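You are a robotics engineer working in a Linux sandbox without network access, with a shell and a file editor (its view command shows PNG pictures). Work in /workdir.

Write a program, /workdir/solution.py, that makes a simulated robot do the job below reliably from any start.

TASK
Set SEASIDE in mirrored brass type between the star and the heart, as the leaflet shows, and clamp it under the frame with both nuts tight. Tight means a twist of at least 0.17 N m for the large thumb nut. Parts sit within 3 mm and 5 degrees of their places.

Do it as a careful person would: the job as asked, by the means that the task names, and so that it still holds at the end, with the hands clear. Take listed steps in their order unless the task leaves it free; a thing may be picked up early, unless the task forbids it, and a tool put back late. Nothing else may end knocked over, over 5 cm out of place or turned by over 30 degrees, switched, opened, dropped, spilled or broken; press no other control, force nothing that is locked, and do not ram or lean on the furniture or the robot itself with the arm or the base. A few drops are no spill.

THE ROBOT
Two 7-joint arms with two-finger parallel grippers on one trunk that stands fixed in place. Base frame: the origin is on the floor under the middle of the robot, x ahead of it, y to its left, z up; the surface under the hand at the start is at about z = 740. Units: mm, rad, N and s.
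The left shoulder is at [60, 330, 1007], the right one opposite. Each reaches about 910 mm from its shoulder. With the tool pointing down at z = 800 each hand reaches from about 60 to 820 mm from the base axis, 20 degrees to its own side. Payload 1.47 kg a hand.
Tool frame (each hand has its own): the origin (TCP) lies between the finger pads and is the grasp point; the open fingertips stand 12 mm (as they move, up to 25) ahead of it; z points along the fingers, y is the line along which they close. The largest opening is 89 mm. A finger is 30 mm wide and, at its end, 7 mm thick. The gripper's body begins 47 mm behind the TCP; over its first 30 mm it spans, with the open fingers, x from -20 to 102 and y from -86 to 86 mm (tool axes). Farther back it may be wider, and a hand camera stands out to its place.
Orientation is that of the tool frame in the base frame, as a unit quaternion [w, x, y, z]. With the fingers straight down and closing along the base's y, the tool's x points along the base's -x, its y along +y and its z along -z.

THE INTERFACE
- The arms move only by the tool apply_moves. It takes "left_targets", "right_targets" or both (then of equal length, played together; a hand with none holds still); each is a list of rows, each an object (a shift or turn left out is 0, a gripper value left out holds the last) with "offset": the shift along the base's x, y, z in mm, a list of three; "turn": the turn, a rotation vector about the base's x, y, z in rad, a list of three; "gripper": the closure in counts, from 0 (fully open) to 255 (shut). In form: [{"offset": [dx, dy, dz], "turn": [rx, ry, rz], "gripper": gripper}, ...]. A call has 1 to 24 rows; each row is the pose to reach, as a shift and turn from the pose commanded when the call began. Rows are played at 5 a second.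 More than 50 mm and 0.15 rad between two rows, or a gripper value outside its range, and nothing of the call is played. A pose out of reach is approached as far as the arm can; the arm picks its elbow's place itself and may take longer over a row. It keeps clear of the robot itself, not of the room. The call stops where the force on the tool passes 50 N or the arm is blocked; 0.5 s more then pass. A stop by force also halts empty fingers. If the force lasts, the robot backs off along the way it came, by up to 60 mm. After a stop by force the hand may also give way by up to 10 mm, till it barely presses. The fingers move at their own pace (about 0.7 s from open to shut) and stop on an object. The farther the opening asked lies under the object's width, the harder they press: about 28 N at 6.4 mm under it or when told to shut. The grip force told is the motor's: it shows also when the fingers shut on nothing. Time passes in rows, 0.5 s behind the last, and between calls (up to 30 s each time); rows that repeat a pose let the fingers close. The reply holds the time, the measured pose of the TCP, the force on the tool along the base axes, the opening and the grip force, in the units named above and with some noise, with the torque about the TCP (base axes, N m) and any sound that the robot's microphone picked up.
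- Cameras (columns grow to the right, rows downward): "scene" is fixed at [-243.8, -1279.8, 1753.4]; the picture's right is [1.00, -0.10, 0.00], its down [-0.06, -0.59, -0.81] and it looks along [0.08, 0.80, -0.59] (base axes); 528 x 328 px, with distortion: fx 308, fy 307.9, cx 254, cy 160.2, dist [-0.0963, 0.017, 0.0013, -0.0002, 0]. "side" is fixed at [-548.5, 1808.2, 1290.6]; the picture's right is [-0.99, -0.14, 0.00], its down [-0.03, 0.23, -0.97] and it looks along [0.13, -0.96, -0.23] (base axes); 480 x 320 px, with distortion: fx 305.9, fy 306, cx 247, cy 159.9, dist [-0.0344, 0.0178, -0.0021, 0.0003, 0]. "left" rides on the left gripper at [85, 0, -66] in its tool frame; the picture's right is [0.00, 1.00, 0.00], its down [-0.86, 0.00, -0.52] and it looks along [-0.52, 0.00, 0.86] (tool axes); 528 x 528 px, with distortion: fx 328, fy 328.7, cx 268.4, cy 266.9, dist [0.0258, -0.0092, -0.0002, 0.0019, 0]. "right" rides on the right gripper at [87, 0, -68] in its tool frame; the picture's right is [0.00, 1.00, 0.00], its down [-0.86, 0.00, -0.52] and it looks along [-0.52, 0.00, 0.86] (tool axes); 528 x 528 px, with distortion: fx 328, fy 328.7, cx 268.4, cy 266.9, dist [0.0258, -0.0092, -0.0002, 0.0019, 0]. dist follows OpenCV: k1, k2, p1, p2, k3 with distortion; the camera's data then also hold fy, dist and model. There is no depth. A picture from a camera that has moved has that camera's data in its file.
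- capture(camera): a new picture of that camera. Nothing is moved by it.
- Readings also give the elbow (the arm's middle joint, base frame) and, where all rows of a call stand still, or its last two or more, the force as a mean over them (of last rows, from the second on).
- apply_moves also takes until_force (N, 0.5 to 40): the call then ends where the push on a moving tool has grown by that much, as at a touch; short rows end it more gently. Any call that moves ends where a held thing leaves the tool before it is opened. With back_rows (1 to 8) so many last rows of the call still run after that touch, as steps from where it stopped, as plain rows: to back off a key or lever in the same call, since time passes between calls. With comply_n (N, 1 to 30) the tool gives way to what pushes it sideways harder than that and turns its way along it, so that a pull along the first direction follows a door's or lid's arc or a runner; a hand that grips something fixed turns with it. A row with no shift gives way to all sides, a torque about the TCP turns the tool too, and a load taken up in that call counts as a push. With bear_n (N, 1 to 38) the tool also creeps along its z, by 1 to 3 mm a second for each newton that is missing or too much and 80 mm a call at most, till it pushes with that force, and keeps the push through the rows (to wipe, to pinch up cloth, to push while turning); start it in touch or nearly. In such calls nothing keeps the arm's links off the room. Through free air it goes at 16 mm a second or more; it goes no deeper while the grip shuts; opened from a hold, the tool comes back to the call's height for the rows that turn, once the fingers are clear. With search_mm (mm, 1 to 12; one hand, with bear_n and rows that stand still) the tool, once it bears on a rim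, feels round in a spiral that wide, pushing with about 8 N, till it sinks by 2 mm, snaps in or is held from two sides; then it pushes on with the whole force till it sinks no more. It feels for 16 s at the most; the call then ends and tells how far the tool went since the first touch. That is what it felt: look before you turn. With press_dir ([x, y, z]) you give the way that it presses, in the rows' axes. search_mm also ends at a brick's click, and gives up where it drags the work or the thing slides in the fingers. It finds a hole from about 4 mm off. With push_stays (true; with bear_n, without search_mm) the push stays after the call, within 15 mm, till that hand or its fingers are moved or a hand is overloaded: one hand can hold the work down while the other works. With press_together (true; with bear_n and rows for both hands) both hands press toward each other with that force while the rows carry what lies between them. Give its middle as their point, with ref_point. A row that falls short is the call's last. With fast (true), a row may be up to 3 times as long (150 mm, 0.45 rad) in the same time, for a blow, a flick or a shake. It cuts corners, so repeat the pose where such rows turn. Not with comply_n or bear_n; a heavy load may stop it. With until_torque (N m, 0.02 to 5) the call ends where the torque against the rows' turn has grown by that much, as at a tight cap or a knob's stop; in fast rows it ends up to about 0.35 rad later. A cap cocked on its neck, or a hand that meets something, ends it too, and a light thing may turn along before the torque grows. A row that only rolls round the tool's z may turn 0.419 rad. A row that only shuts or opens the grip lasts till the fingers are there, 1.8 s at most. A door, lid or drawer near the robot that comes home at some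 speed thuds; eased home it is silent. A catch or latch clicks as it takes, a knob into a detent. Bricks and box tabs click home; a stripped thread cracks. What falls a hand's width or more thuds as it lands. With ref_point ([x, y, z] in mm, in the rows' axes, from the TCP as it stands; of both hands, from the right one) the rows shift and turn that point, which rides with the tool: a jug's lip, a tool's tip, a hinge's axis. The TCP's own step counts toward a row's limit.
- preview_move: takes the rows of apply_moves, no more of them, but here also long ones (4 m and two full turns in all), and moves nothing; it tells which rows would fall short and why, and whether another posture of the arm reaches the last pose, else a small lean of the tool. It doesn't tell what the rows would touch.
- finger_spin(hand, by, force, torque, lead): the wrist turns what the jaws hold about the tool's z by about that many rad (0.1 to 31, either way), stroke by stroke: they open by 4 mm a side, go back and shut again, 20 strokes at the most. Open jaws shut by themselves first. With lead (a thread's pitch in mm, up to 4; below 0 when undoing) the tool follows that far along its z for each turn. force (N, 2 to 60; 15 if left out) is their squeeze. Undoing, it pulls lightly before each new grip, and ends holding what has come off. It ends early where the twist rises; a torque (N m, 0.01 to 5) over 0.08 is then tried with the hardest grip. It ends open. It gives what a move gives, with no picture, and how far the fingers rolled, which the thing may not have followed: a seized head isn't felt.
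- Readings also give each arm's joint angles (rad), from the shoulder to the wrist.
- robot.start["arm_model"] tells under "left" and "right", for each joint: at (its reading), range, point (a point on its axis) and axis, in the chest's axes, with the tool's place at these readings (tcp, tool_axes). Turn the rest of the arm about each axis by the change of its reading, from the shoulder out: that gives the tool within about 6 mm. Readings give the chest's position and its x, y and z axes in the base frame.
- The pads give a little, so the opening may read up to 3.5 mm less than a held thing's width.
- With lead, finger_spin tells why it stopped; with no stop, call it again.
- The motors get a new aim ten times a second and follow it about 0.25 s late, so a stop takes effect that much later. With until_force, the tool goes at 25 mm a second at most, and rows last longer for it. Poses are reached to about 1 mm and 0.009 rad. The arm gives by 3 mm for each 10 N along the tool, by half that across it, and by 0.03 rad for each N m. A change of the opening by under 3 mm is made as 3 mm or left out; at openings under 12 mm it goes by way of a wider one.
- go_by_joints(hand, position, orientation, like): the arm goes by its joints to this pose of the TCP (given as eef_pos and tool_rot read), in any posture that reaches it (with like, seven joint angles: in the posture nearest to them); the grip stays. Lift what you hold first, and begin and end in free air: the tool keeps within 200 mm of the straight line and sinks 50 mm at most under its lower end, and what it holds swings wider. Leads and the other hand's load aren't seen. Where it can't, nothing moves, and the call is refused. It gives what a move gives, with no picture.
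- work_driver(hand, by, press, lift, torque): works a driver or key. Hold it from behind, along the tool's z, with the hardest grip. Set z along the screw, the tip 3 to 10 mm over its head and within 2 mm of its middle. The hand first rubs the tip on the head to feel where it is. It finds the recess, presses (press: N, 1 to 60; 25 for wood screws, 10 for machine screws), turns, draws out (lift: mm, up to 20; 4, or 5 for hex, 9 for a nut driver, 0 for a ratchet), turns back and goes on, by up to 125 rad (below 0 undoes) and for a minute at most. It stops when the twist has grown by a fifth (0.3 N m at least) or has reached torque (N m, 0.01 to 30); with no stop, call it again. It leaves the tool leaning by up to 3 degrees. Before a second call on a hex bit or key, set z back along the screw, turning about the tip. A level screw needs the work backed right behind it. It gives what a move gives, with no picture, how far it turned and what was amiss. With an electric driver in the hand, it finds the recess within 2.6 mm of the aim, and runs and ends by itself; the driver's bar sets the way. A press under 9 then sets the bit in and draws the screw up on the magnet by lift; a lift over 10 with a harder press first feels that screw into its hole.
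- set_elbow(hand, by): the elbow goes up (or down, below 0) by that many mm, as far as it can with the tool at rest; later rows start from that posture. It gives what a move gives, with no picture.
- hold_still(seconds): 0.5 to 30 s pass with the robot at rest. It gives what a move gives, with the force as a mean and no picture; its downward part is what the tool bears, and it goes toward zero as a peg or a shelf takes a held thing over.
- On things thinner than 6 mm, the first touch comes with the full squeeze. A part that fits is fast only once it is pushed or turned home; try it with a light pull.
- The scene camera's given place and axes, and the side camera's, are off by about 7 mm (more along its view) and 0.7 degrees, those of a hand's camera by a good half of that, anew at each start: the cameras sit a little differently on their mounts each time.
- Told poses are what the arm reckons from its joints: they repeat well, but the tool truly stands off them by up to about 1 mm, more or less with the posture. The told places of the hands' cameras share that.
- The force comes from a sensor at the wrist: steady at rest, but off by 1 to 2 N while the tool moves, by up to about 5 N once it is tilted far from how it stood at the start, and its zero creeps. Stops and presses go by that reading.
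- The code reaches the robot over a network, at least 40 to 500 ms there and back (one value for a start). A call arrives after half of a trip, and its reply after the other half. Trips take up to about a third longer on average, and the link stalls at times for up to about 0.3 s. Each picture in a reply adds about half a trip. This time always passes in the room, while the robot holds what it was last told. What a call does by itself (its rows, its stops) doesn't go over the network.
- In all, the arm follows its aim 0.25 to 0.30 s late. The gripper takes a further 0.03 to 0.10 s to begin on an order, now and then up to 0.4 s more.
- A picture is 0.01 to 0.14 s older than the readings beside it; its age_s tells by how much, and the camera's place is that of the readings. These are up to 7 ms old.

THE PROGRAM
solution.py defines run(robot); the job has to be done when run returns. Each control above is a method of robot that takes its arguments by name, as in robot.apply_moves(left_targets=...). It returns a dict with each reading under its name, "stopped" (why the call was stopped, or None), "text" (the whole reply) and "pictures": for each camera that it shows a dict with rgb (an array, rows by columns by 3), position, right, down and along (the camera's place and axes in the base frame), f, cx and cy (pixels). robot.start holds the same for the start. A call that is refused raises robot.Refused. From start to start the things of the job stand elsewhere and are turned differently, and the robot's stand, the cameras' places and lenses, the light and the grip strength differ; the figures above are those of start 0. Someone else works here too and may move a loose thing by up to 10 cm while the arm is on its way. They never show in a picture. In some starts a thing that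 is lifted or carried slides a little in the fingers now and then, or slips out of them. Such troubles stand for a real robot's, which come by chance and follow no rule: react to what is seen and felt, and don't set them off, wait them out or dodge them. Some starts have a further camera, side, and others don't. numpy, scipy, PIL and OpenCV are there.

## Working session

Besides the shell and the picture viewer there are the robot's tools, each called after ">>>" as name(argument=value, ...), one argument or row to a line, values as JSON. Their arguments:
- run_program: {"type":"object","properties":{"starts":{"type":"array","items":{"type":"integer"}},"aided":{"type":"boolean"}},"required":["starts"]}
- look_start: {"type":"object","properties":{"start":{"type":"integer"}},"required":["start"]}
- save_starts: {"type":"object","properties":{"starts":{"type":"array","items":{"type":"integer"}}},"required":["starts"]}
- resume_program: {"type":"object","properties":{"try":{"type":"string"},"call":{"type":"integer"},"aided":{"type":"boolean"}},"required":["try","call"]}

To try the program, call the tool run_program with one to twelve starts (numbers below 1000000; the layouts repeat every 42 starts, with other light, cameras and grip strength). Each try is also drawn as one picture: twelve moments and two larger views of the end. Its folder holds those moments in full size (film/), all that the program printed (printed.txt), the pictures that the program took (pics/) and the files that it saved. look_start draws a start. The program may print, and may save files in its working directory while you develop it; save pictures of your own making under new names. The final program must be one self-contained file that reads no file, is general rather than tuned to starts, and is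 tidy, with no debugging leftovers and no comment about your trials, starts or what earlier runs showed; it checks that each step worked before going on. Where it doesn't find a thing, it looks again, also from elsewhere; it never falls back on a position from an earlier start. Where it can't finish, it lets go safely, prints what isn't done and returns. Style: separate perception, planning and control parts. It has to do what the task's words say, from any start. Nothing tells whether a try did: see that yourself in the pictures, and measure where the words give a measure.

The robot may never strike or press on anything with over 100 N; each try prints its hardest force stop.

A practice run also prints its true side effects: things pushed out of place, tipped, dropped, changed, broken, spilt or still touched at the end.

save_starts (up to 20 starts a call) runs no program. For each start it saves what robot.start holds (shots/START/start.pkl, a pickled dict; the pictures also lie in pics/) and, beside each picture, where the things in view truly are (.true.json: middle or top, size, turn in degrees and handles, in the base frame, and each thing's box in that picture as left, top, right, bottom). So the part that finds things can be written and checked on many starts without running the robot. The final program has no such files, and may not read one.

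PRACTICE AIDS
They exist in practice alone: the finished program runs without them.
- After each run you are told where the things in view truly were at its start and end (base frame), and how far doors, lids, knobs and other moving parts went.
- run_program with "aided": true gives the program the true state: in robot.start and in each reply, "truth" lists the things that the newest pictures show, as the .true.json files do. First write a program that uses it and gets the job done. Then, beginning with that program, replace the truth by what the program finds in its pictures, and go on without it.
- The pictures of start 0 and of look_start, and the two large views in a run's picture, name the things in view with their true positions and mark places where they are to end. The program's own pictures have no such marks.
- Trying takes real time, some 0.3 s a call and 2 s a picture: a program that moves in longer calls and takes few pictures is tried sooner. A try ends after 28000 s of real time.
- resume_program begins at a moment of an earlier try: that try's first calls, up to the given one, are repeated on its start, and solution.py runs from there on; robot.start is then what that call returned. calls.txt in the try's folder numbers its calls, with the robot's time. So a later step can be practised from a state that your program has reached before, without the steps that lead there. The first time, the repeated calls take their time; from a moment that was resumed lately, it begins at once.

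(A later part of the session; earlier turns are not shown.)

>>> run_program(
  starts=[600,601,602,603,604,605,606,607,608,609,610,611],
)

```text
start 600: the program ran to its end; ended at 784 s after 445 calls; force stops 0; side effects: none; picture: runs/059_start600/film.png
truly, at the start (base frame, mm): type holder middle [716.0, 81.0, 760.0], turned 102.0 degrees; star type middle [707.0, 274.0, 760.0], turned -93.0 degrees; letter s type middle [782.0, 330.0, 760.0], turned 87.0 degrees; letter e type middle [644.0, 457.0, 760.0], turned -85.0 degrees; letter a type middle [635.0, 277.0, 760.0], turned -93.0 degrees; letter s type middle [724.0, 384.0, 760.0], turned -156.0 degrees; letter i type middle [641.0, 397.0, 760.0], turned -99.0 degrees; letter d type middle [785.0, 390.0, 760.0], turned 87.0 degrees; letter e type middle [724.0, 339.0, 760.0], turned -54.0 degrees; heart type middle [656.0, 326.0, 760.0], turned -76.0 degrees; clamp frame middle [753.0, -231.0, 759.0], turned -86.0 degrees; large thumb nut middle [648.0, -169.0, 758.0], turned -86.0 degrees; large thumb nut middle [654.0, -249.0, 758.0], turned -86.0 degrees; type board middle [710.0, 376.0, 744.0], turned -93.0 degrees; letter t type middle [716.0, 453.0, 760.0], turned 82.0 degrees
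truly, at the end (base frame, mm): type holder middle [400.0, 4.0, 760.0], turned 90.0 degrees; star type middle [399.0, 89.0, 766.0], turned 90.0 degrees; letter s type middle [400.0, 68.0, 766.0], turned 90.0 degrees; letter e type middle [400.0, -58.0, 766.0], turned 90.0 degrees; letter a type middle [399.0, 25.0, 766.0], turned 90.0 degrees; letter s type middle [400.0, 5.0, 766.0], turned -90.0 degrees; letter i type middle [400.0, -17.0, 766.0], turned -89.0 degrees; letter d type middle [400.0, -38.0, 766.0], turned 90.0 degrees; letter e type middle [400.0, 47.0, 766.0], turned 90.0 degrees; heart type middle [400.0, -80.0, 766.0], turned 90.0 degrees; clamp frame middle [400.0, 4.0, 763.0], turned -90.0 degrees; red tape gun middle [499.0, -577.0, 769.0], turned 0.0 degrees; eyelet tin middle [615.0, -475.0, 755.0], turned -84.0 degrees; brown carton left bottom flap middle [388.0, -750.0, 750.0], turned to 0.0 degrees (shut 90.0, open 0.0); brown carton left wall middle [475.0, -750.0, 750.0], turned to 2.0 degrees (shut 90.0, open 0.0); brown carton front bottom flap middle [384.0, -780.0, 743.0], turned to 0.0 degrees (shut 90.0, open 0.0)
truly, parts that move: brown carton left bottom flap turns from 90 (shut) to 0 (open) degrees: 0 at the start, 0 to 0 on the way, 0 at the end; brown carton left wall turns from 90 (shut) to 0 (open) degrees: 2 at the start, 2 to 2 on the way, 2 at the end; brown carton front bottom flap turns from 90 (shut) to 0 (open) degrees: 0 at the start, 0 to 0 on the way, 0 at the end
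SEASIDE is set and clamped.

start 601: the program ran to its end; ended at 859 s after 439 calls; force stops 0; side effects: none; picture: runs/059_start601/film.png
truly, at the start (base frame, mm): type holder middle [557.0, -104.0, 760.0], turned -5.0 degrees; star type middle [612.0, 118.0, 760.0], turned -90.0 degrees; letter s type middle [684.0, 178.0, 760.0], turned 90.0 degrees; letter e type middle [540.0, 298.0, 760.0], turned -82.0 degrees; letter a type middle [540.0, 118.0, 760.0], turned -90.0 degrees; letter s type middle [612.0, 238.0, 760.0], turned 0.0 degrees; letter i type middle [540.0, 238.0, 760.0], turned -96.0 degrees; letter d type middle [684.0, 238.0, 760.0], turned 90.0 degrees; letter e type middle [612.0, 178.0, 760.0], turned 180.0 degrees; heart type middle [540.0, 178.0, 760.0], turned -85.0 degrees; clamp frame middle [658.0, -374.0, 759.0], turned -86.0 degrees; large thumb nut middle [554.0, -310.0, 758.0], turned -86.0 degrees; large thumb nut middle [559.0, -390.0, 758.0], turned -86.0 degrees; type board middle [610.0, 220.0, 744.0], turned -90.0 degrees; letter t type middle [612.0, 298.0, 760.0], turned 85.0 degrees; clamp board middle [603.0, -377.0, 748.0], turned -86.0 degrees
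truly, at the end (base frame, mm): type holder middle [399.0, -5.0, 760.0], turned 90.0 degrees; star type middle [400.0, 79.0, 766.0], turned 90.0 degrees; letter s type middle [400.0, -5.0, 766.0], turned 90.0 degrees; letter e type middle [400.0, 37.0, 766.0], turned 90.0 degrees; letter a type middle [400.0, 16.0, 766.0], turned 90.0 degrees; letter s type middle [400.0, 58.0, 766.0], turned 90.0 degrees; letter i type middle [400.0, -26.0, 766.0], turned -89.0 degrees; letter d type middle [400.0, -47.0, 766.0], turned 90.0 degrees; letter e type middle [400.0, -68.0, 766.0], turned 90.0 degrees; heart type middle [400.0, -90.0, 766.0], turned 90.0 degrees; clamp frame middle [400.0, -5.0, 763.0], turned -90.0 degrees; eyelet tin middle [515.0, -625.0, 755.0], turned -84.0 degrees; red tape gun middle [399.0, -728.0, 769.0], turned 0.0 degrees; clamp board middle [603.0, -377.0, 748.0], turned -86.0 degrees; letter t type middle [612.0, 298.0, 760.0], turned 85.0 degrees; type board middle [610.0, 220.0, 744.0], turned -90.0 degrees
Trying again to set type 8 (S), because the left hand missed its grip.
SEASIDE is set and clamped.

start 602: the program ran to its end; ended at 855 s after 460 calls; force stops 0; side effects: none; picture: runs/059_start602/film.png
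truly, at the start (base frame, mm): type holder middle [607.0, 9.0, 760.0], turned -18.0 degrees; star type middle [662.0, 168.0, 760.0], turned -90.0 degrees; letter s type middle [730.0, 247.0, 760.0], turned -86.0 degrees; letter e type middle [590.0, 348.0, 760.0], turned -82.0 degrees; letter a type middle [590.0, 168.0, 760.0], turned -90.0 degrees; letter s type middle [662.0, 288.0, 760.0], turned 0.0 degrees; letter i type middle [590.0, 288.0, 760.0], turned -96.0 degrees; letter d type middle [734.0, 288.0, 760.0], turned 90.0 degrees; letter e type middle [662.0, 228.0, 760.0], turned -180.0 degrees; heart type middle [601.0, 239.0, 760.0], turned 56.0 degrees; clamp frame middle [719.0, -316.0, 756.0], turned -77.0 degrees; large thumb nut middle [598.0, -255.0, 758.0], turned -61.0 degrees; large thumb nut middle [599.0, -325.0, 758.0], turned -99.0 degrees; letter t type middle [662.0, 348.0, 760.0], turned 85.0 degrees; type board middle [660.0, 270.0, 744.0], turned -90.0 degrees; letter r type middle [734.0, 348.0, 760.0], turned -90.0 degrees
truly, at the end (base frame, mm): type holder middle [401.0, -6.0, 760.0], turned -90.0 degrees; star type middle [401.0, -91.0, 766.0], turned -90.0 degrees; letter s type middle [402.0, -6.0, 766.0], turned -90.0 degrees; letter e type middle [402.0, 57.0, 766.0], turned -90.0 degrees; letter a type middle [401.0, -27.0, 766.0], turned -90.0 degrees; letter s type middle [401.0, -69.0, 766.0], turned -90.0 degrees; letter i type middle [402.0, 15.0, 766.0], turned -90.0 degrees; letter d type middle [402.0, 36.0, 766.0], turned -90.0 degrees; letter e type middle [401.0, -48.0, 766.0], turned -90.0 degrees; heart type middle [402.0, 78.0, 766.0], turned -90.0 degrees; clamp frame middle [402.0, -6.0, 763.0],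 turned -91.0 degrees; red tape gun middle [449.0, -677.0, 769.0], turned 0.0 degrees; eyelet tin middle [565.0, -575.0, 755.0], turned -84.0 degrees; letter t type middle [662.0, 348.0, 760.0], turned 85.0 degrees; clamp board middle [645.0, -321.0, 748.0], turned -99.0 degrees; brown carton left bottom flap middle [338.0, -850.0, 750.0], turned to 0.0 degrees (shut 90.0, open 0.0)
truly, parts that move: brown carton left bottom flap turns from 90 (shut) to 0 (open) degrees: 0 at the start, 0 to 0 on the way, 0 at the end
Trying again to set type 3 (D), because the left hand missed its grip.
SEASIDE is set and clamped.

start 603: the program ran to its end; ended at 921 s after 438 calls; force stops 0; side effects: none; picture: runs/059_start603/film.png
truly, at the start (base frame, mm): type holder middle [713.0, -123.0, 760.0], turned -68.0 degrees; star type middle [712.0, 68.0, 760.0], turned -90.0 degrees; letter s type middle [777.0, 116.0, 760.0], turned -12.0 degrees; letter a type middle [640.0, 68.0, 760.0], turned -90.0 degrees; letter s type middle [712.0, 188.0, 760.0], turned 0.0 degrees; letter d type middle [768.0, 189.0, 760.0], turned -125.0 degrees; letter e type middle [715.0, 110.0, 760.0], turned -42.0 degrees; heart type middle [640.0, 128.0, 760.0], turned -85.0 degrees; clamp frame middle [768.0, -445.0, 759.0], turned -90.0 degrees; large thumb nut middle [668.0, -374.0, 758.0], turned -90.0 degrees
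truly, at the end (base frame, mm): type holder middle [401.0, -7.0, 760.0], turned -91.0 degrees; star type middle [400.0, -91.0, 766.0], turned -91.0 degrees; letter s type middle [401.0, -70.0, 766.0], turned 89.0 degrees; letter e type middle [401.0, -48.0, 766.0], turned -91.0 degrees; clamp frame middle [402.0, -6.0, 763.0], turned -91.0 degrees; large thumb nut middle [403.0, 105.0, 777.0], turned -30.0 degrees; eyelet tin middle [615.0, -675.0, 755.0], turned -84.0 degrees; red tape gun middle [499.0, -777.0, 769.0], turned 0.0 degrees; clamp board middle [713.0, -444.0, 748.0], turned -90.0 degrees
SEASIDE is set and clamped.

start 604: the program ran to its end; ended at 945 s after 462 calls; force stops 0; side effects: none; picture: runs/059_start604/film.png
truly, at the start (base frame, mm): type holder middle [680.0, -128.0, 760.0], turned 4.0 degrees; star type middle [713.0, 53.0, 760.0], turned -107.0 degrees; letter s type middle [784.0, 128.0, 760.0], turned 90.0 degrees; letter e type middle [640.0, 248.0, 760.0], turned -82.0 degrees; letter a type middle [640.0, 68.0, 760.0], turned -90.0 degrees; letter s type middle [698.0, 187.0, 760.0], turned -180.0 degrees; letter i type middle [640.0, 188.0, 760.0], turned -96.0 degrees; letter d type middle [784.0, 188.0, 760.0], turned 90.0 degrees; letter e type middle [698.0, 146.0, 760.0], turned 3.0 degrees; heart type middle [640.0, 128.0, 760.0], turned -85.0 degrees; clamp frame middle [764.0, -465.0, 759.0], turned -94.0 degrees; large thumb nut middle [668.0, -388.0, 758.0], turned -94.0 degrees; large thumb nut middle [663.0, -468.0, 758.0], turned -94.0 degrees; clamp board middle [709.0, -461.0, 748.0], turned -94.0 degrees
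truly, at the end (base frame, mm): type holder middle [401.0, -7.0, 760.0], turned 90.0 degrees; star type middle [402.0, 77.0, 766.0], turned 90.0 degrees; letter s type middle [402.0, 57.0, 766.0], turned 90.0 degrees; letter e type middle [401.0, -69.0, 766.0], turned 90.0 degrees; letter a type middle [401.0, 14.0, 766.0], turned 90.0 degrees; letter s type middle [401.0, -7.0, 766.0], turned -91.0 degrees; letter i type middle [401.0, -28.0, 766.0], turned -91.0 degrees; letter d type middle [401.0, -49.0, 766.0], turned 89.0 degrees; letter e type middle [401.0, 35.0, 766.0], turned 90.0 degrees; heart type middle [400.0, -91.0, 766.0], turned 89.0 degrees; clamp frame middle [401.0, -6.0, 763.0], turned -90.0 degrees; large thumb nut middle [402.0, 105.0, 777.0], turned -124.0 degrees; large thumb nut middle [400.0, -119.0, 777.0], turned -122.0 degrees; eyelet tin middle [615.0, -675.0, 755.0], turned -84.0 degrees; red tape gun middle [499.0, -777.0, 769.0], turned 0.0 degrees; clamp board middle [709.0, -461.0, 748.0], turned -94.0 degrees
SEASIDE is set and clamped.

start 605: the program ran to its end; ended at 850 s after 493 calls; force stops 0; side effects: none; picture: runs/059_start605/film.png
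truly, at the start (base frame, mm): type holder middle [623.0, 19.0, 760.0], turned 161.0 degrees; star type middle [662.0, 218.0, 760.0], turned -90.0 degrees; letter s type middle [715.0, 276.0, 760.0], turned -4.0 degrees; letter e type middle [590.0, 398.0, 760.0], turned -82.0 degrees; letter a type middle [590.0, 218.0, 760.0], turned -90.0 degrees; letter s type middle [678.0, 348.0, 760.0], turned -99.0 degrees; letter i type middle [590.0, 338.0, 760.0], turned -96.0 degrees; letter d type middle [734.0, 338.0, 760.0], turned 90.0 degrees; letter e type middle [662.0, 278.0, 760.0], turned -180.0 degrees; heart type middle [590.0, 278.0, 760.0], turned -85.0 degrees; clamp frame middle [717.0, -301.0, 759.0], turned -93.0 degrees; large thumb nut middle [621.0, -227.0, 758.0], turned -93.0 degrees; large thumb nut middle [617.0, -307.0, 758.0], turned -93.0 degrees; clamp board middle [662.0, -299.0, 748.0], turned -93.0 degrees; type board middle [660.0, 320.0, 744.0], turned -90.0 degrees; letter t type middle [662.0, 398.0, 760.0], turned 85.0 degrees
truly, at the end (base frame, mm): type holder middle [400.0, 0.0, 760.0], turned 93.0 degrees; star type middle [395.0, 84.0, 766.0], turned 93.0 degrees; letter s type middle [397.0, 63.0, 766.0], turned -87.0 degrees; letter e type middle [398.0, 42.0, 766.0], turned 93.0 degrees; letter a type middle [398.0, 21.0, 766.0], turned 93.0 degrees; letter s type middle [400.0, 0.0, 766.0], turned -87.0 degrees; letter i type middle [401.0, -21.0, 766.0], turned -87.0 degrees; letter d type middle [402.0, -42.0, 766.0], turned 93.0 degrees; letter e type middle [403.0, -63.0, 766.0], turned 93.0 degrees; heart type middle [404.0, -84.0, 766.0], turned 93.0 degrees; clamp frame middle [400.0, -1.0, 763.0], turned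 -87.0 degrees; large thumb nut middle [394.0, 112.0, 777.0], turned -11.0 degrees; large thumb nut middle [406.0, -112.0, 777.0], turned -121.0 degrees; red tape gun middle [449.0, -627.0, 769.0], turned 0.0 degrees; eyelet tin middle [565.0, -525.0, 755.0], turned -84.0 degrees; letter t type middle [662.0, 398.0, 760.0], turned 85.0 degrees
truly, parts that move: brown carton left bottom flap turns from 90 (shut) to 0 (open) degrees: 0 at the start, 0 to 0 on the way, 0 at the end
Trying again to put on the second nut, because a part slipped out of the right hand.
SEASIDE is set and clamped.

start 606: the program ran to its end; ended at 966 s after 575 calls; force stops 0; side effects: none; picture: runs/059_start606/film.png
truly, at the start (base frame, mm): type holder middle [595.0, -108.0, 760.0], turned 6.0 degrees; star type middle [609.0, 101.0, 760.0], turned -87.0 degrees; letter s type middle [684.0, 178.0, 760.0], turned 90.0 degrees; letter e type middle [540.0, 298.0, 760.0], turned -82.0 degrees; letter a type middle [540.0, 118.0, 760.0], turned -90.0 degrees; letter s type middle [612.0, 238.0, 760.0], turned 0.0 degrees; letter i type middle [540.0, 238.0, 760.0], turned -96.0 degrees; letter d type middle [684.0, 238.0, 760.0], turned 90.0 degrees; letter e type middle [612.0, 178.0, 760.0], turned -180.0 degrees; heart type middle [540.0, 178.0, 760.0], turned -85.0 degrees; clamp frame middle [656.0, -381.0, 759.0], turned -90.0 degrees; large thumb nut middle [556.0, -311.0, 758.0], turned -90.0 degrees; large thumb nut middle [543.0, -410.0, 758.0], turned -165.0 degrees; clamp board middle [601.0, -381.0, 748.0], turned -90.0 degrees
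truly, at the end (base frame, mm): type holder middle [398.0, -7.0, 760.0], turned 90.0 degrees; star type middle [399.0, 77.0, 766.0], turned 90.0 degrees; letter s type middle [398.0, -7.0, 766.0], turned 90.0 degrees; letter e type middle [398.0, 35.0, 766.0], turned 90.0 degrees; letter a type middle [398.0, 14.0, 766.0], turned 90.0 degrees; letter s type middle [399.0, 57.0, 766.0], turned -90.0 degrees; letter i type middle [398.0, -27.0, 766.0], turned -90.0 degrees; letter d type middle [398.0, -48.0, 766.0], turned 90.0 degrees; letter e type middle [398.0, -70.0, 766.0], turned 90.0 degrees; heart type middle [398.0, -91.0, 766.0], turned 90.0 degrees; clamp frame middle [398.0, -8.0, 763.0], turned -90.0 degrees; eyelet tin middle [515.0, -625.0, 755.0], turned -84.0 degrees; red tape gun middle [399.0, -728.0, 769.0], turned 0.0 degrees; clamp board middle [601.0, -381.0, 748.0], turned -90.0 degrees; letter t type middle [612.0, 298.0, 760.0], turned 85.0 degrees; type board middle [610.0, 220.0, 744.0], turned -90.0 degrees
Trying again to set type 1 (heart), because the left hand missed its grip.
Trying again to set type 4 (I), because a part slipped out of the left hand.
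Trying again to set type 5 (S), because a part slipped out of the left hand.
Trying again to set type 9 (star), because a part slipped out of the left hand.
Trying again to set type 9 (star), because a part slipped out of the left hand.
SEASIDE is set and clamped.

start 607: the program ran to its end; ended at 886 s after 501 calls; force stops 0; side effects: none; picture: runs/059_start607/film.png
truly, at the start (base frame, mm): type holder middle [583.0, -3.0, 760.0], turned -20.0 degrees; star type middle [612.0, 168.0, 760.0], turned -90.0 degrees; letter s type middle [683.0, 246.0, 760.0], turned -150.0 degrees; letter e type middle [557.0, 337.0, 760.0], turned 33.0 degrees; letter a type middle [540.0, 168.0, 760.0], turned -90.0 degrees; letter s type middle [594.0, 268.0, 760.0], turned -53.0 degrees; letter i type middle [540.0, 288.0, 760.0], turned -96.0 degrees; letter d type middle [684.0, 288.0, 760.0], turned 90.0 degrees; letter e type middle [612.0, 228.0, 760.0], turned 180.0 degrees; heart type middle [540.0, 228.0, 760.0], turned -85.0 degrees; clamp frame middle [647.0, -305.0, 759.0], turned -92.0 degrees; large thumb nut middle [549.0, -232.0, 758.0], turned -92.0 degrees; large thumb nut middle [546.0, -312.0, 758.0], turned -92.0 degrees; type board middle [610.0, 270.0, 744.0], turned -90.0 degrees; letter t type middle [612.0, 348.0, 760.0], turned 85.0 degrees; letter f type middle [684.0, 168.0, 760.0], turned -90.0 degrees
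truly, at the end (base frame, mm): type holder middle [401.0, -4.0, 760.0], turned -90.0 degrees; star type middle [401.0, -89.0, 766.0], turned -90.0 degrees; letter s type middle [401.0, -67.0, 766.0], turned -90.0 degrees; letter e type middle [401.0, 58.0, 766.0], turned -90.0 degrees; letter a type middle [401.0, -25.0, 766.0], turned -90.0 degrees; letter s type middle [401.0, -4.0, 766.0], turned -90.0 degrees; letter i type middle [401.0, 16.0, 766.0], turned -90.0 degrees; letter d type middle [401.0, 37.0, 766.0], turned -90.0 degrees; letter e type middle [401.0, -47.0, 766.0], turned -90.0 degrees; heart type middle [401.0, 80.0, 766.0], turned -90.0 degrees; clamp frame middle [401.0, -5.0, 763.0], turned -90.0 degrees; large thumb nut middle [401.0, -116.0, 777.0], turned -118.0 degrees; large thumb nut middle [401.0, 108.0, 777.0], turned -117.0 degrees; eyelet tin middle [515.0, -575.0, 755.0], turned -84.0 degrees; red tape gun middle [399.0, -678.0, 769.0], turned 0.0 degrees; letter t type middle [612.0, 348.0, 760.0], turned 85.0 degrees
Trying again to set type 3 (D), because a part slipped out of the left hand.
Trying again to set type 6 (A), because a part slipped out of the left hand.
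SEASIDE is set and clamped.

start 608: the program ran to its end; ended at 1183 s after 600 calls; force stops 0; side effects: none; picture: runs/059_start608/film.png
truly, at the start (base frame, mm): type holder middle [674.0, -25.0, 760.0], turned 178.0 degrees; star type middle [710.0, 132.0, 760.0], turned -79.0 degrees; letter s type middle [784.0, 178.0, 760.0], turned 90.0 degrees; letter e type middle [645.0, 284.0, 760.0], turned -139.0 degrees; letter a type middle [640.0, 118.0, 760.0], turned -90.0 degrees; letter s type middle [712.0, 238.0, 760.0], turned 0.0 degrees; letter i type middle [640.0, 238.0, 760.0], turned -96.0 degrees; letter d type middle [767.0, 237.0, 760.0], turned 58.0 degrees; letter e type middle [704.0, 197.0, 760.0], turned 74.0 degrees; heart type middle [650.0, 177.0, 760.0], turned 130.0 degrees; clamp frame middle [761.0, -426.0, 759.0], turned -84.0 degrees; large thumb nut middle [656.0, -342.0, 758.0], turned -87.0 degrees; large thumb nut middle [660.0, -422.0, 758.0], turned -87.0 degrees
truly, at the end (base frame, mm): type holder middle [400.0, -6.0, 760.0], turned -90.0 degrees; star type middle [400.0, -90.0, 766.0], turned -91.0 degrees; letter s type middle [400.0, -69.0, 766.0], turned 90.0 degrees; letter e type middle [399.0, -48.0, 766.0], turned -90.0 degrees; letter a type middle [400.0, -27.0, 766.0], turned -90.0 degrees; letter s type middle [400.0, -6.0, 766.0], turned 90.0 degrees; letter i type middle [400.0, 15.0, 766.0], turned -91.0 degrees; letter d type middle [400.0, 36.0, 766.0], turned -90.0 degrees; letter e type middle [401.0, 57.0, 766.0], turned -90.0 degrees; heart type middle [401.0, 78.0, 766.0], turned -91.0 degrees; clamp frame middle [400.0, -7.0, 763.0], turned -90.0 degrees;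 large thumb nut middle [399.0, -118.0, 777.0], turned -110.0 degrees; large thumb nut middle [401.0, 106.0, 777.0], turned -108.0 degrees; red tape gun middle [499.0, -728.0, 769.0], turned 0.0 degrees; eyelet tin middle [615.0, -625.0, 755.0], turned -84.0 degrees; clamp board middle [704.0, -410.0, 748.0], turned -87.0 degrees
Trying again to set type 1 (heart), because a part slipped out of the left hand.
Trying again to set type 1 (heart), because a part slipped out of the left hand.
Trying again to set type 1 (heart), because a part slipped out of the left hand.
Trying again to set type 8 (S), because a part slipped out of the left hand.
Trying again to put on the second nut, because a part slipped out of the right hand.
SEASIDE is set and clamped.

start 609: the program ran to its end; ended at 835 s after 465 calls; force stops 0; side effects: none; picture: runs/059_start609/film.png
truly, at the start (base frame, mm): type holder middle [697.0, 97.0, 760.0], turned -32.0 degrees; star type middle [699.0, 284.0, 760.0], turned 176.0 degrees; letter s type middle [784.0, 337.0, 760.0], turned 89.0 degrees; letter e type middle [643.0, 460.0, 760.0], turned -83.0 degrees; letter a type middle [639.0, 280.0, 760.0], turned -91.0 degrees; letter s type middle [713.0, 398.0, 760.0], turned -1.0 degrees; letter i type middle [641.0, 400.0, 760.0], turned -97.0 degrees; letter d type middle [785.0, 397.0, 760.0], turned 89.0 degrees; letter e type middle [712.0, 338.0, 760.0], turned 179.0 degrees; heart type middle [659.0, 320.0, 760.0], turned -123.0 degrees; clamp frame middle [765.0, -230.0, 759.0], turned -90.0 degrees; large thumb nut middle [652.0, -141.0, 758.0], turned 39.0 degrees; large thumb nut middle [646.0, -217.0, 758.0], turned 136.0 degrees; type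 board middle [711.0, 380.0, 744.0], turned -91.0 degrees; letter t type middle [715.0, 458.0, 760.0], turned 84.0 degrees
truly, at the end (base frame, mm): type holder middle [400.0, 3.0, 760.0], turned -90.0 degrees; star type middle [401.0, -82.0, 766.0], turned -90.0 degrees; letter s type middle [401.0, -60.0, 766.0], turned 90.0 degrees; letter e type middle [400.0, 65.0, 766.0], turned -90.0 degrees; letter s type middle [401.0, 2.0, 766.0], turned -89.0 degrees; letter i type middle [401.0, 24.0, 766.0], turned -90.0 degrees; letter d type middle [400.0, 45.0, 766.0], turned -89.0 degrees; letter e type middle [401.0, -40.0, 766.0], turned -90.0 degrees; heart type middle [400.0, 86.0, 766.0], turned -90.0 degrees; clamp frame middle [401.0, 4.0, 763.0], turned -90.0 degrees; red tape gun middle [499.0, -577.0, 769.0], turned 0.0 degrees; eyelet tin middle [615.0, -475.0, 755.0], turned -84.0 degrees; brown carton left bottom flap middle [388.0, -750.0, 750.0], turned to 0.0 degrees (shut 90.0, open 0.0); brown carton left wall middle [475.0, -750.0, 750.0], turned to 2.0 degrees (shut 90.0, open 0.0); brown carton front bottom flap middle [384.0, -780.0, 743.0], turned to 0.0 degrees (shut 90.0, open 0.0); brown carton middle [475.0, -780.0, 743.0], turned -90.0 degrees
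truly, parts that move: brown carton left bottom flap turns from 90 (shut) to 0 (open) degrees: 0 at the start, 0 to 0 on the way, 0 at the end; brown carton left wall turns from 90 (shut) to 0 (open) degrees: 2 at the start, 2 to 2 on the way, 2 at the end; brown carton front bottom flap turns from 90 (shut) to 0 (open) degrees: 0 at the start, 0 to 0 on the way, 0 at the end
Trying again to set type 7 (E), because a part slipped out of the left hand.
SEASIDE is set and clamped.

start 610: the program ran to its end; ended at 698 s after 408 calls; force stops 0; side effects: none; picture: runs/059_start610/film.png
truly, at the start (base frame, mm): type holder middle [606.0, 76.0, 760.0], turned -128.0 degrees; star type middle [612.0, 268.0, 760.0], turned -90.0 degrees; letter s type middle [684.0, 328.0, 760.0], turned 90.0 degrees; letter e type middle [540.0, 448.0, 760.0], turned -82.0 degrees; letter a type middle [540.0, 268.0, 760.0], turned -90.0 degrees; letter s type middle [612.0, 388.0, 760.0], turned 0.0 degrees; letter i type middle [540.0, 388.0, 760.0], turned -96.0 degrees; letter d type middle [684.0, 388.0, 760.0], turned 90.0 degrees; letter e type middle [626.0, 331.0, 760.0], turned -89.0 degrees; heart type middle [540.0, 328.0, 760.0], turned -85.0 degrees; clamp frame middle [646.0, -239.0, 759.0], turned -101.0 degrees; large thumb nut middle [561.0, -151.0, 758.0], turned -101.0 degrees; large thumb nut middle [546.0, -230.0, 758.0], turned -101.0 degrees; letter t type middle [612.0, 448.0, 760.0], turned 85.0 degrees; type board middle [610.0, 370.0, 744.0], turned -90.0 degrees; letter r type middle [684.0, 448.0, 760.0], turned -90.0 degrees
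truly, at the end (base frame, mm): type holder middle [402.0, 8.0, 760.0], turned -90.0 degrees; star type middle [402.0, -76.0, 766.0], turned -90.0 degrees; letter s type middle [402.0, 8.0, 766.0], turned 90.0 degrees; letter e type middle [402.0, -34.0, 766.0], turned -90.0 degrees; letter a type middle [402.0, -13.0, 766.0], turned -90.0 degrees; letter s type middle [402.0, -55.0, 766.0], turned -90.0 degrees; letter i type middle [402.0, 29.0, 766.0], turned -90.0 degrees; letter d type middle [402.0, 50.0, 766.0], turned -90.0 degrees; letter e type middle [402.0, 71.0, 766.0], turned -90.0 degrees; heart type middle [402.0, 92.0, 766.0], turned -90.0 degrees; clamp frame middle [402.0, 7.0, 763.0], turned -90.0 degrees; large thumb nut middle [402.0, -104.0, 777.0], turned -126.0 degrees; large thumb nut middle [402.0, 120.0, 777.0], turned -127.0 degrees; red tape gun middle [399.0, -578.0, 769.0], turned 0.0 degrees; eyelet tin middle [515.0, -475.0, 755.0], turned -84.0 degrees; letter t type middle [612.0, 448.0, 760.0], turned 85.0 degrees
truly, parts that move: brown carton left wall turns from 90 (shut) to 0 (open) degrees: 2 at the start, 2 to 2 on the way, 2 at the end
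SEASIDE is set and clamped.

start 611: the program ran to its end; ended at 939 s after 477 calls; force stops 0; side effects: none; picture: runs/059_start611/film.png
truly, at the start (base frame, mm): type holder middle [642.0, 38.0, 760.0], turned -132.0 degrees; star type middle [612.0, 218.0, 760.0], turned -90.0 degrees; letter s type middle [693.0, 278.0, 760.0], turned 81.0 degrees; letter e type middle [552.0, 382.0, 760.0], turned -13.0 degrees; letter a type middle [540.0, 218.0, 760.0], turned -90.0 degrees; letter s type middle [612.0, 338.0, 760.0], turned 0.0 degrees; letter i type middle [540.0, 338.0, 760.0], turned -96.0 degrees; letter d type middle [680.0, 325.0, 760.0], turned -55.0 degrees; letter e type middle [612.0, 278.0, 760.0], turned -180.0 degrees; heart type middle [540.0, 278.0, 760.0], turned -85.0 degrees; clamp frame middle [642.0, -318.0, 759.0], turned -90.0 degrees; large thumb nut middle [559.0, -252.0, 758.0], turned -84.0 degrees; large thumb nut middle [558.0, -312.0, 758.0], turned -118.0 degrees; clamp board middle [587.0, -318.0, 748.0], turned -90.0 degrees; type board middle [610.0, 320.0, 744.0], turned -90.0 degrees; letter t type middle [612.0, 398.0, 760.0], turned 85.0 degrees
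truly, at the end (base frame, mm): type holder middle [399.0, -4.0, 760.0], turned -92.0 degrees; star type middle [397.0, -88.0, 766.0], turned -92.0 degrees; letter s type middle [399.0, -4.0, 766.0], turned 88.0 degrees; letter e type middle [401.0, 58.0, 766.0], turned -92.0 degrees; letter a type middle [399.0, -25.0, 766.0], turned -92.0 degrees; letter s type middle [397.0, -67.0, 766.0], turned 88.0 degrees; letter i type middle [400.0, 17.0, 766.0], turned -92.0 degrees; letter d type middle [401.0, 38.0, 766.0], turned -92.0 degrees; letter e type middle [398.0, -46.0, 766.0], turned -92.0 degrees; heart type middle [402.0, 79.0, 766.0], turned -92.0 degrees; clamp frame middle [399.0, -5.0, 763.0], turned -92.0 degrees; large thumb nut middle [395.0, -116.0, 777.0], turned -111.0 degrees; red tape gun middle [399.0, -628.0, 769.0], turned 0.0 degrees; eyelet tin middle [515.0, -525.0, 755.0], turned -84.0 degrees; letter t type middle [612.0, 398.0, 760.0], turned 85.0 degrees; clamp board middle [587.0, -318.0, 748.0], turned -90.0 degrees
Trying again to set type 5 (S), because a part slipped out of the left hand.
Trying again to set type 9 (star), because a part slipped out of the left hand.
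Trying again to put on the first nut, because a part slipped out of the right hand.
SEASIDE is set and clamped.
```

```bash
cd /workdir; cat dev/last.py; python3 dev/last.py 059
```

```text
import sys,glob,cv2,numpy as np
ims=[]
for d in sorted(glob.glob('/workdir/runs/'+sys.argv[1]+'*')):
    f=sorted(glob.glob(d+'/pics/*_right.png'),key=lambda s:int(s.split('/')[-1].split('_')[0]))[-1]; im=cv2.imread(f)[130:270,80:460]
    im=cv2.resize(im,None,fx=1.4,fy=1.4,interpolation=cv2.INTER_CUBIC); cv2.putText(im,d.split('/')[-1]+' '+f.split('/')[-1],(2,12),0,0.4,(0,0,255),1); ims.append(im)
while len(ims)%3: ims.append(ims[0]*0)
cv2.imwrite('/tmp/m.png',np.vstack([np.hstack(ims[i:i+3]) for i in range(0,len(ims),3)]))
```

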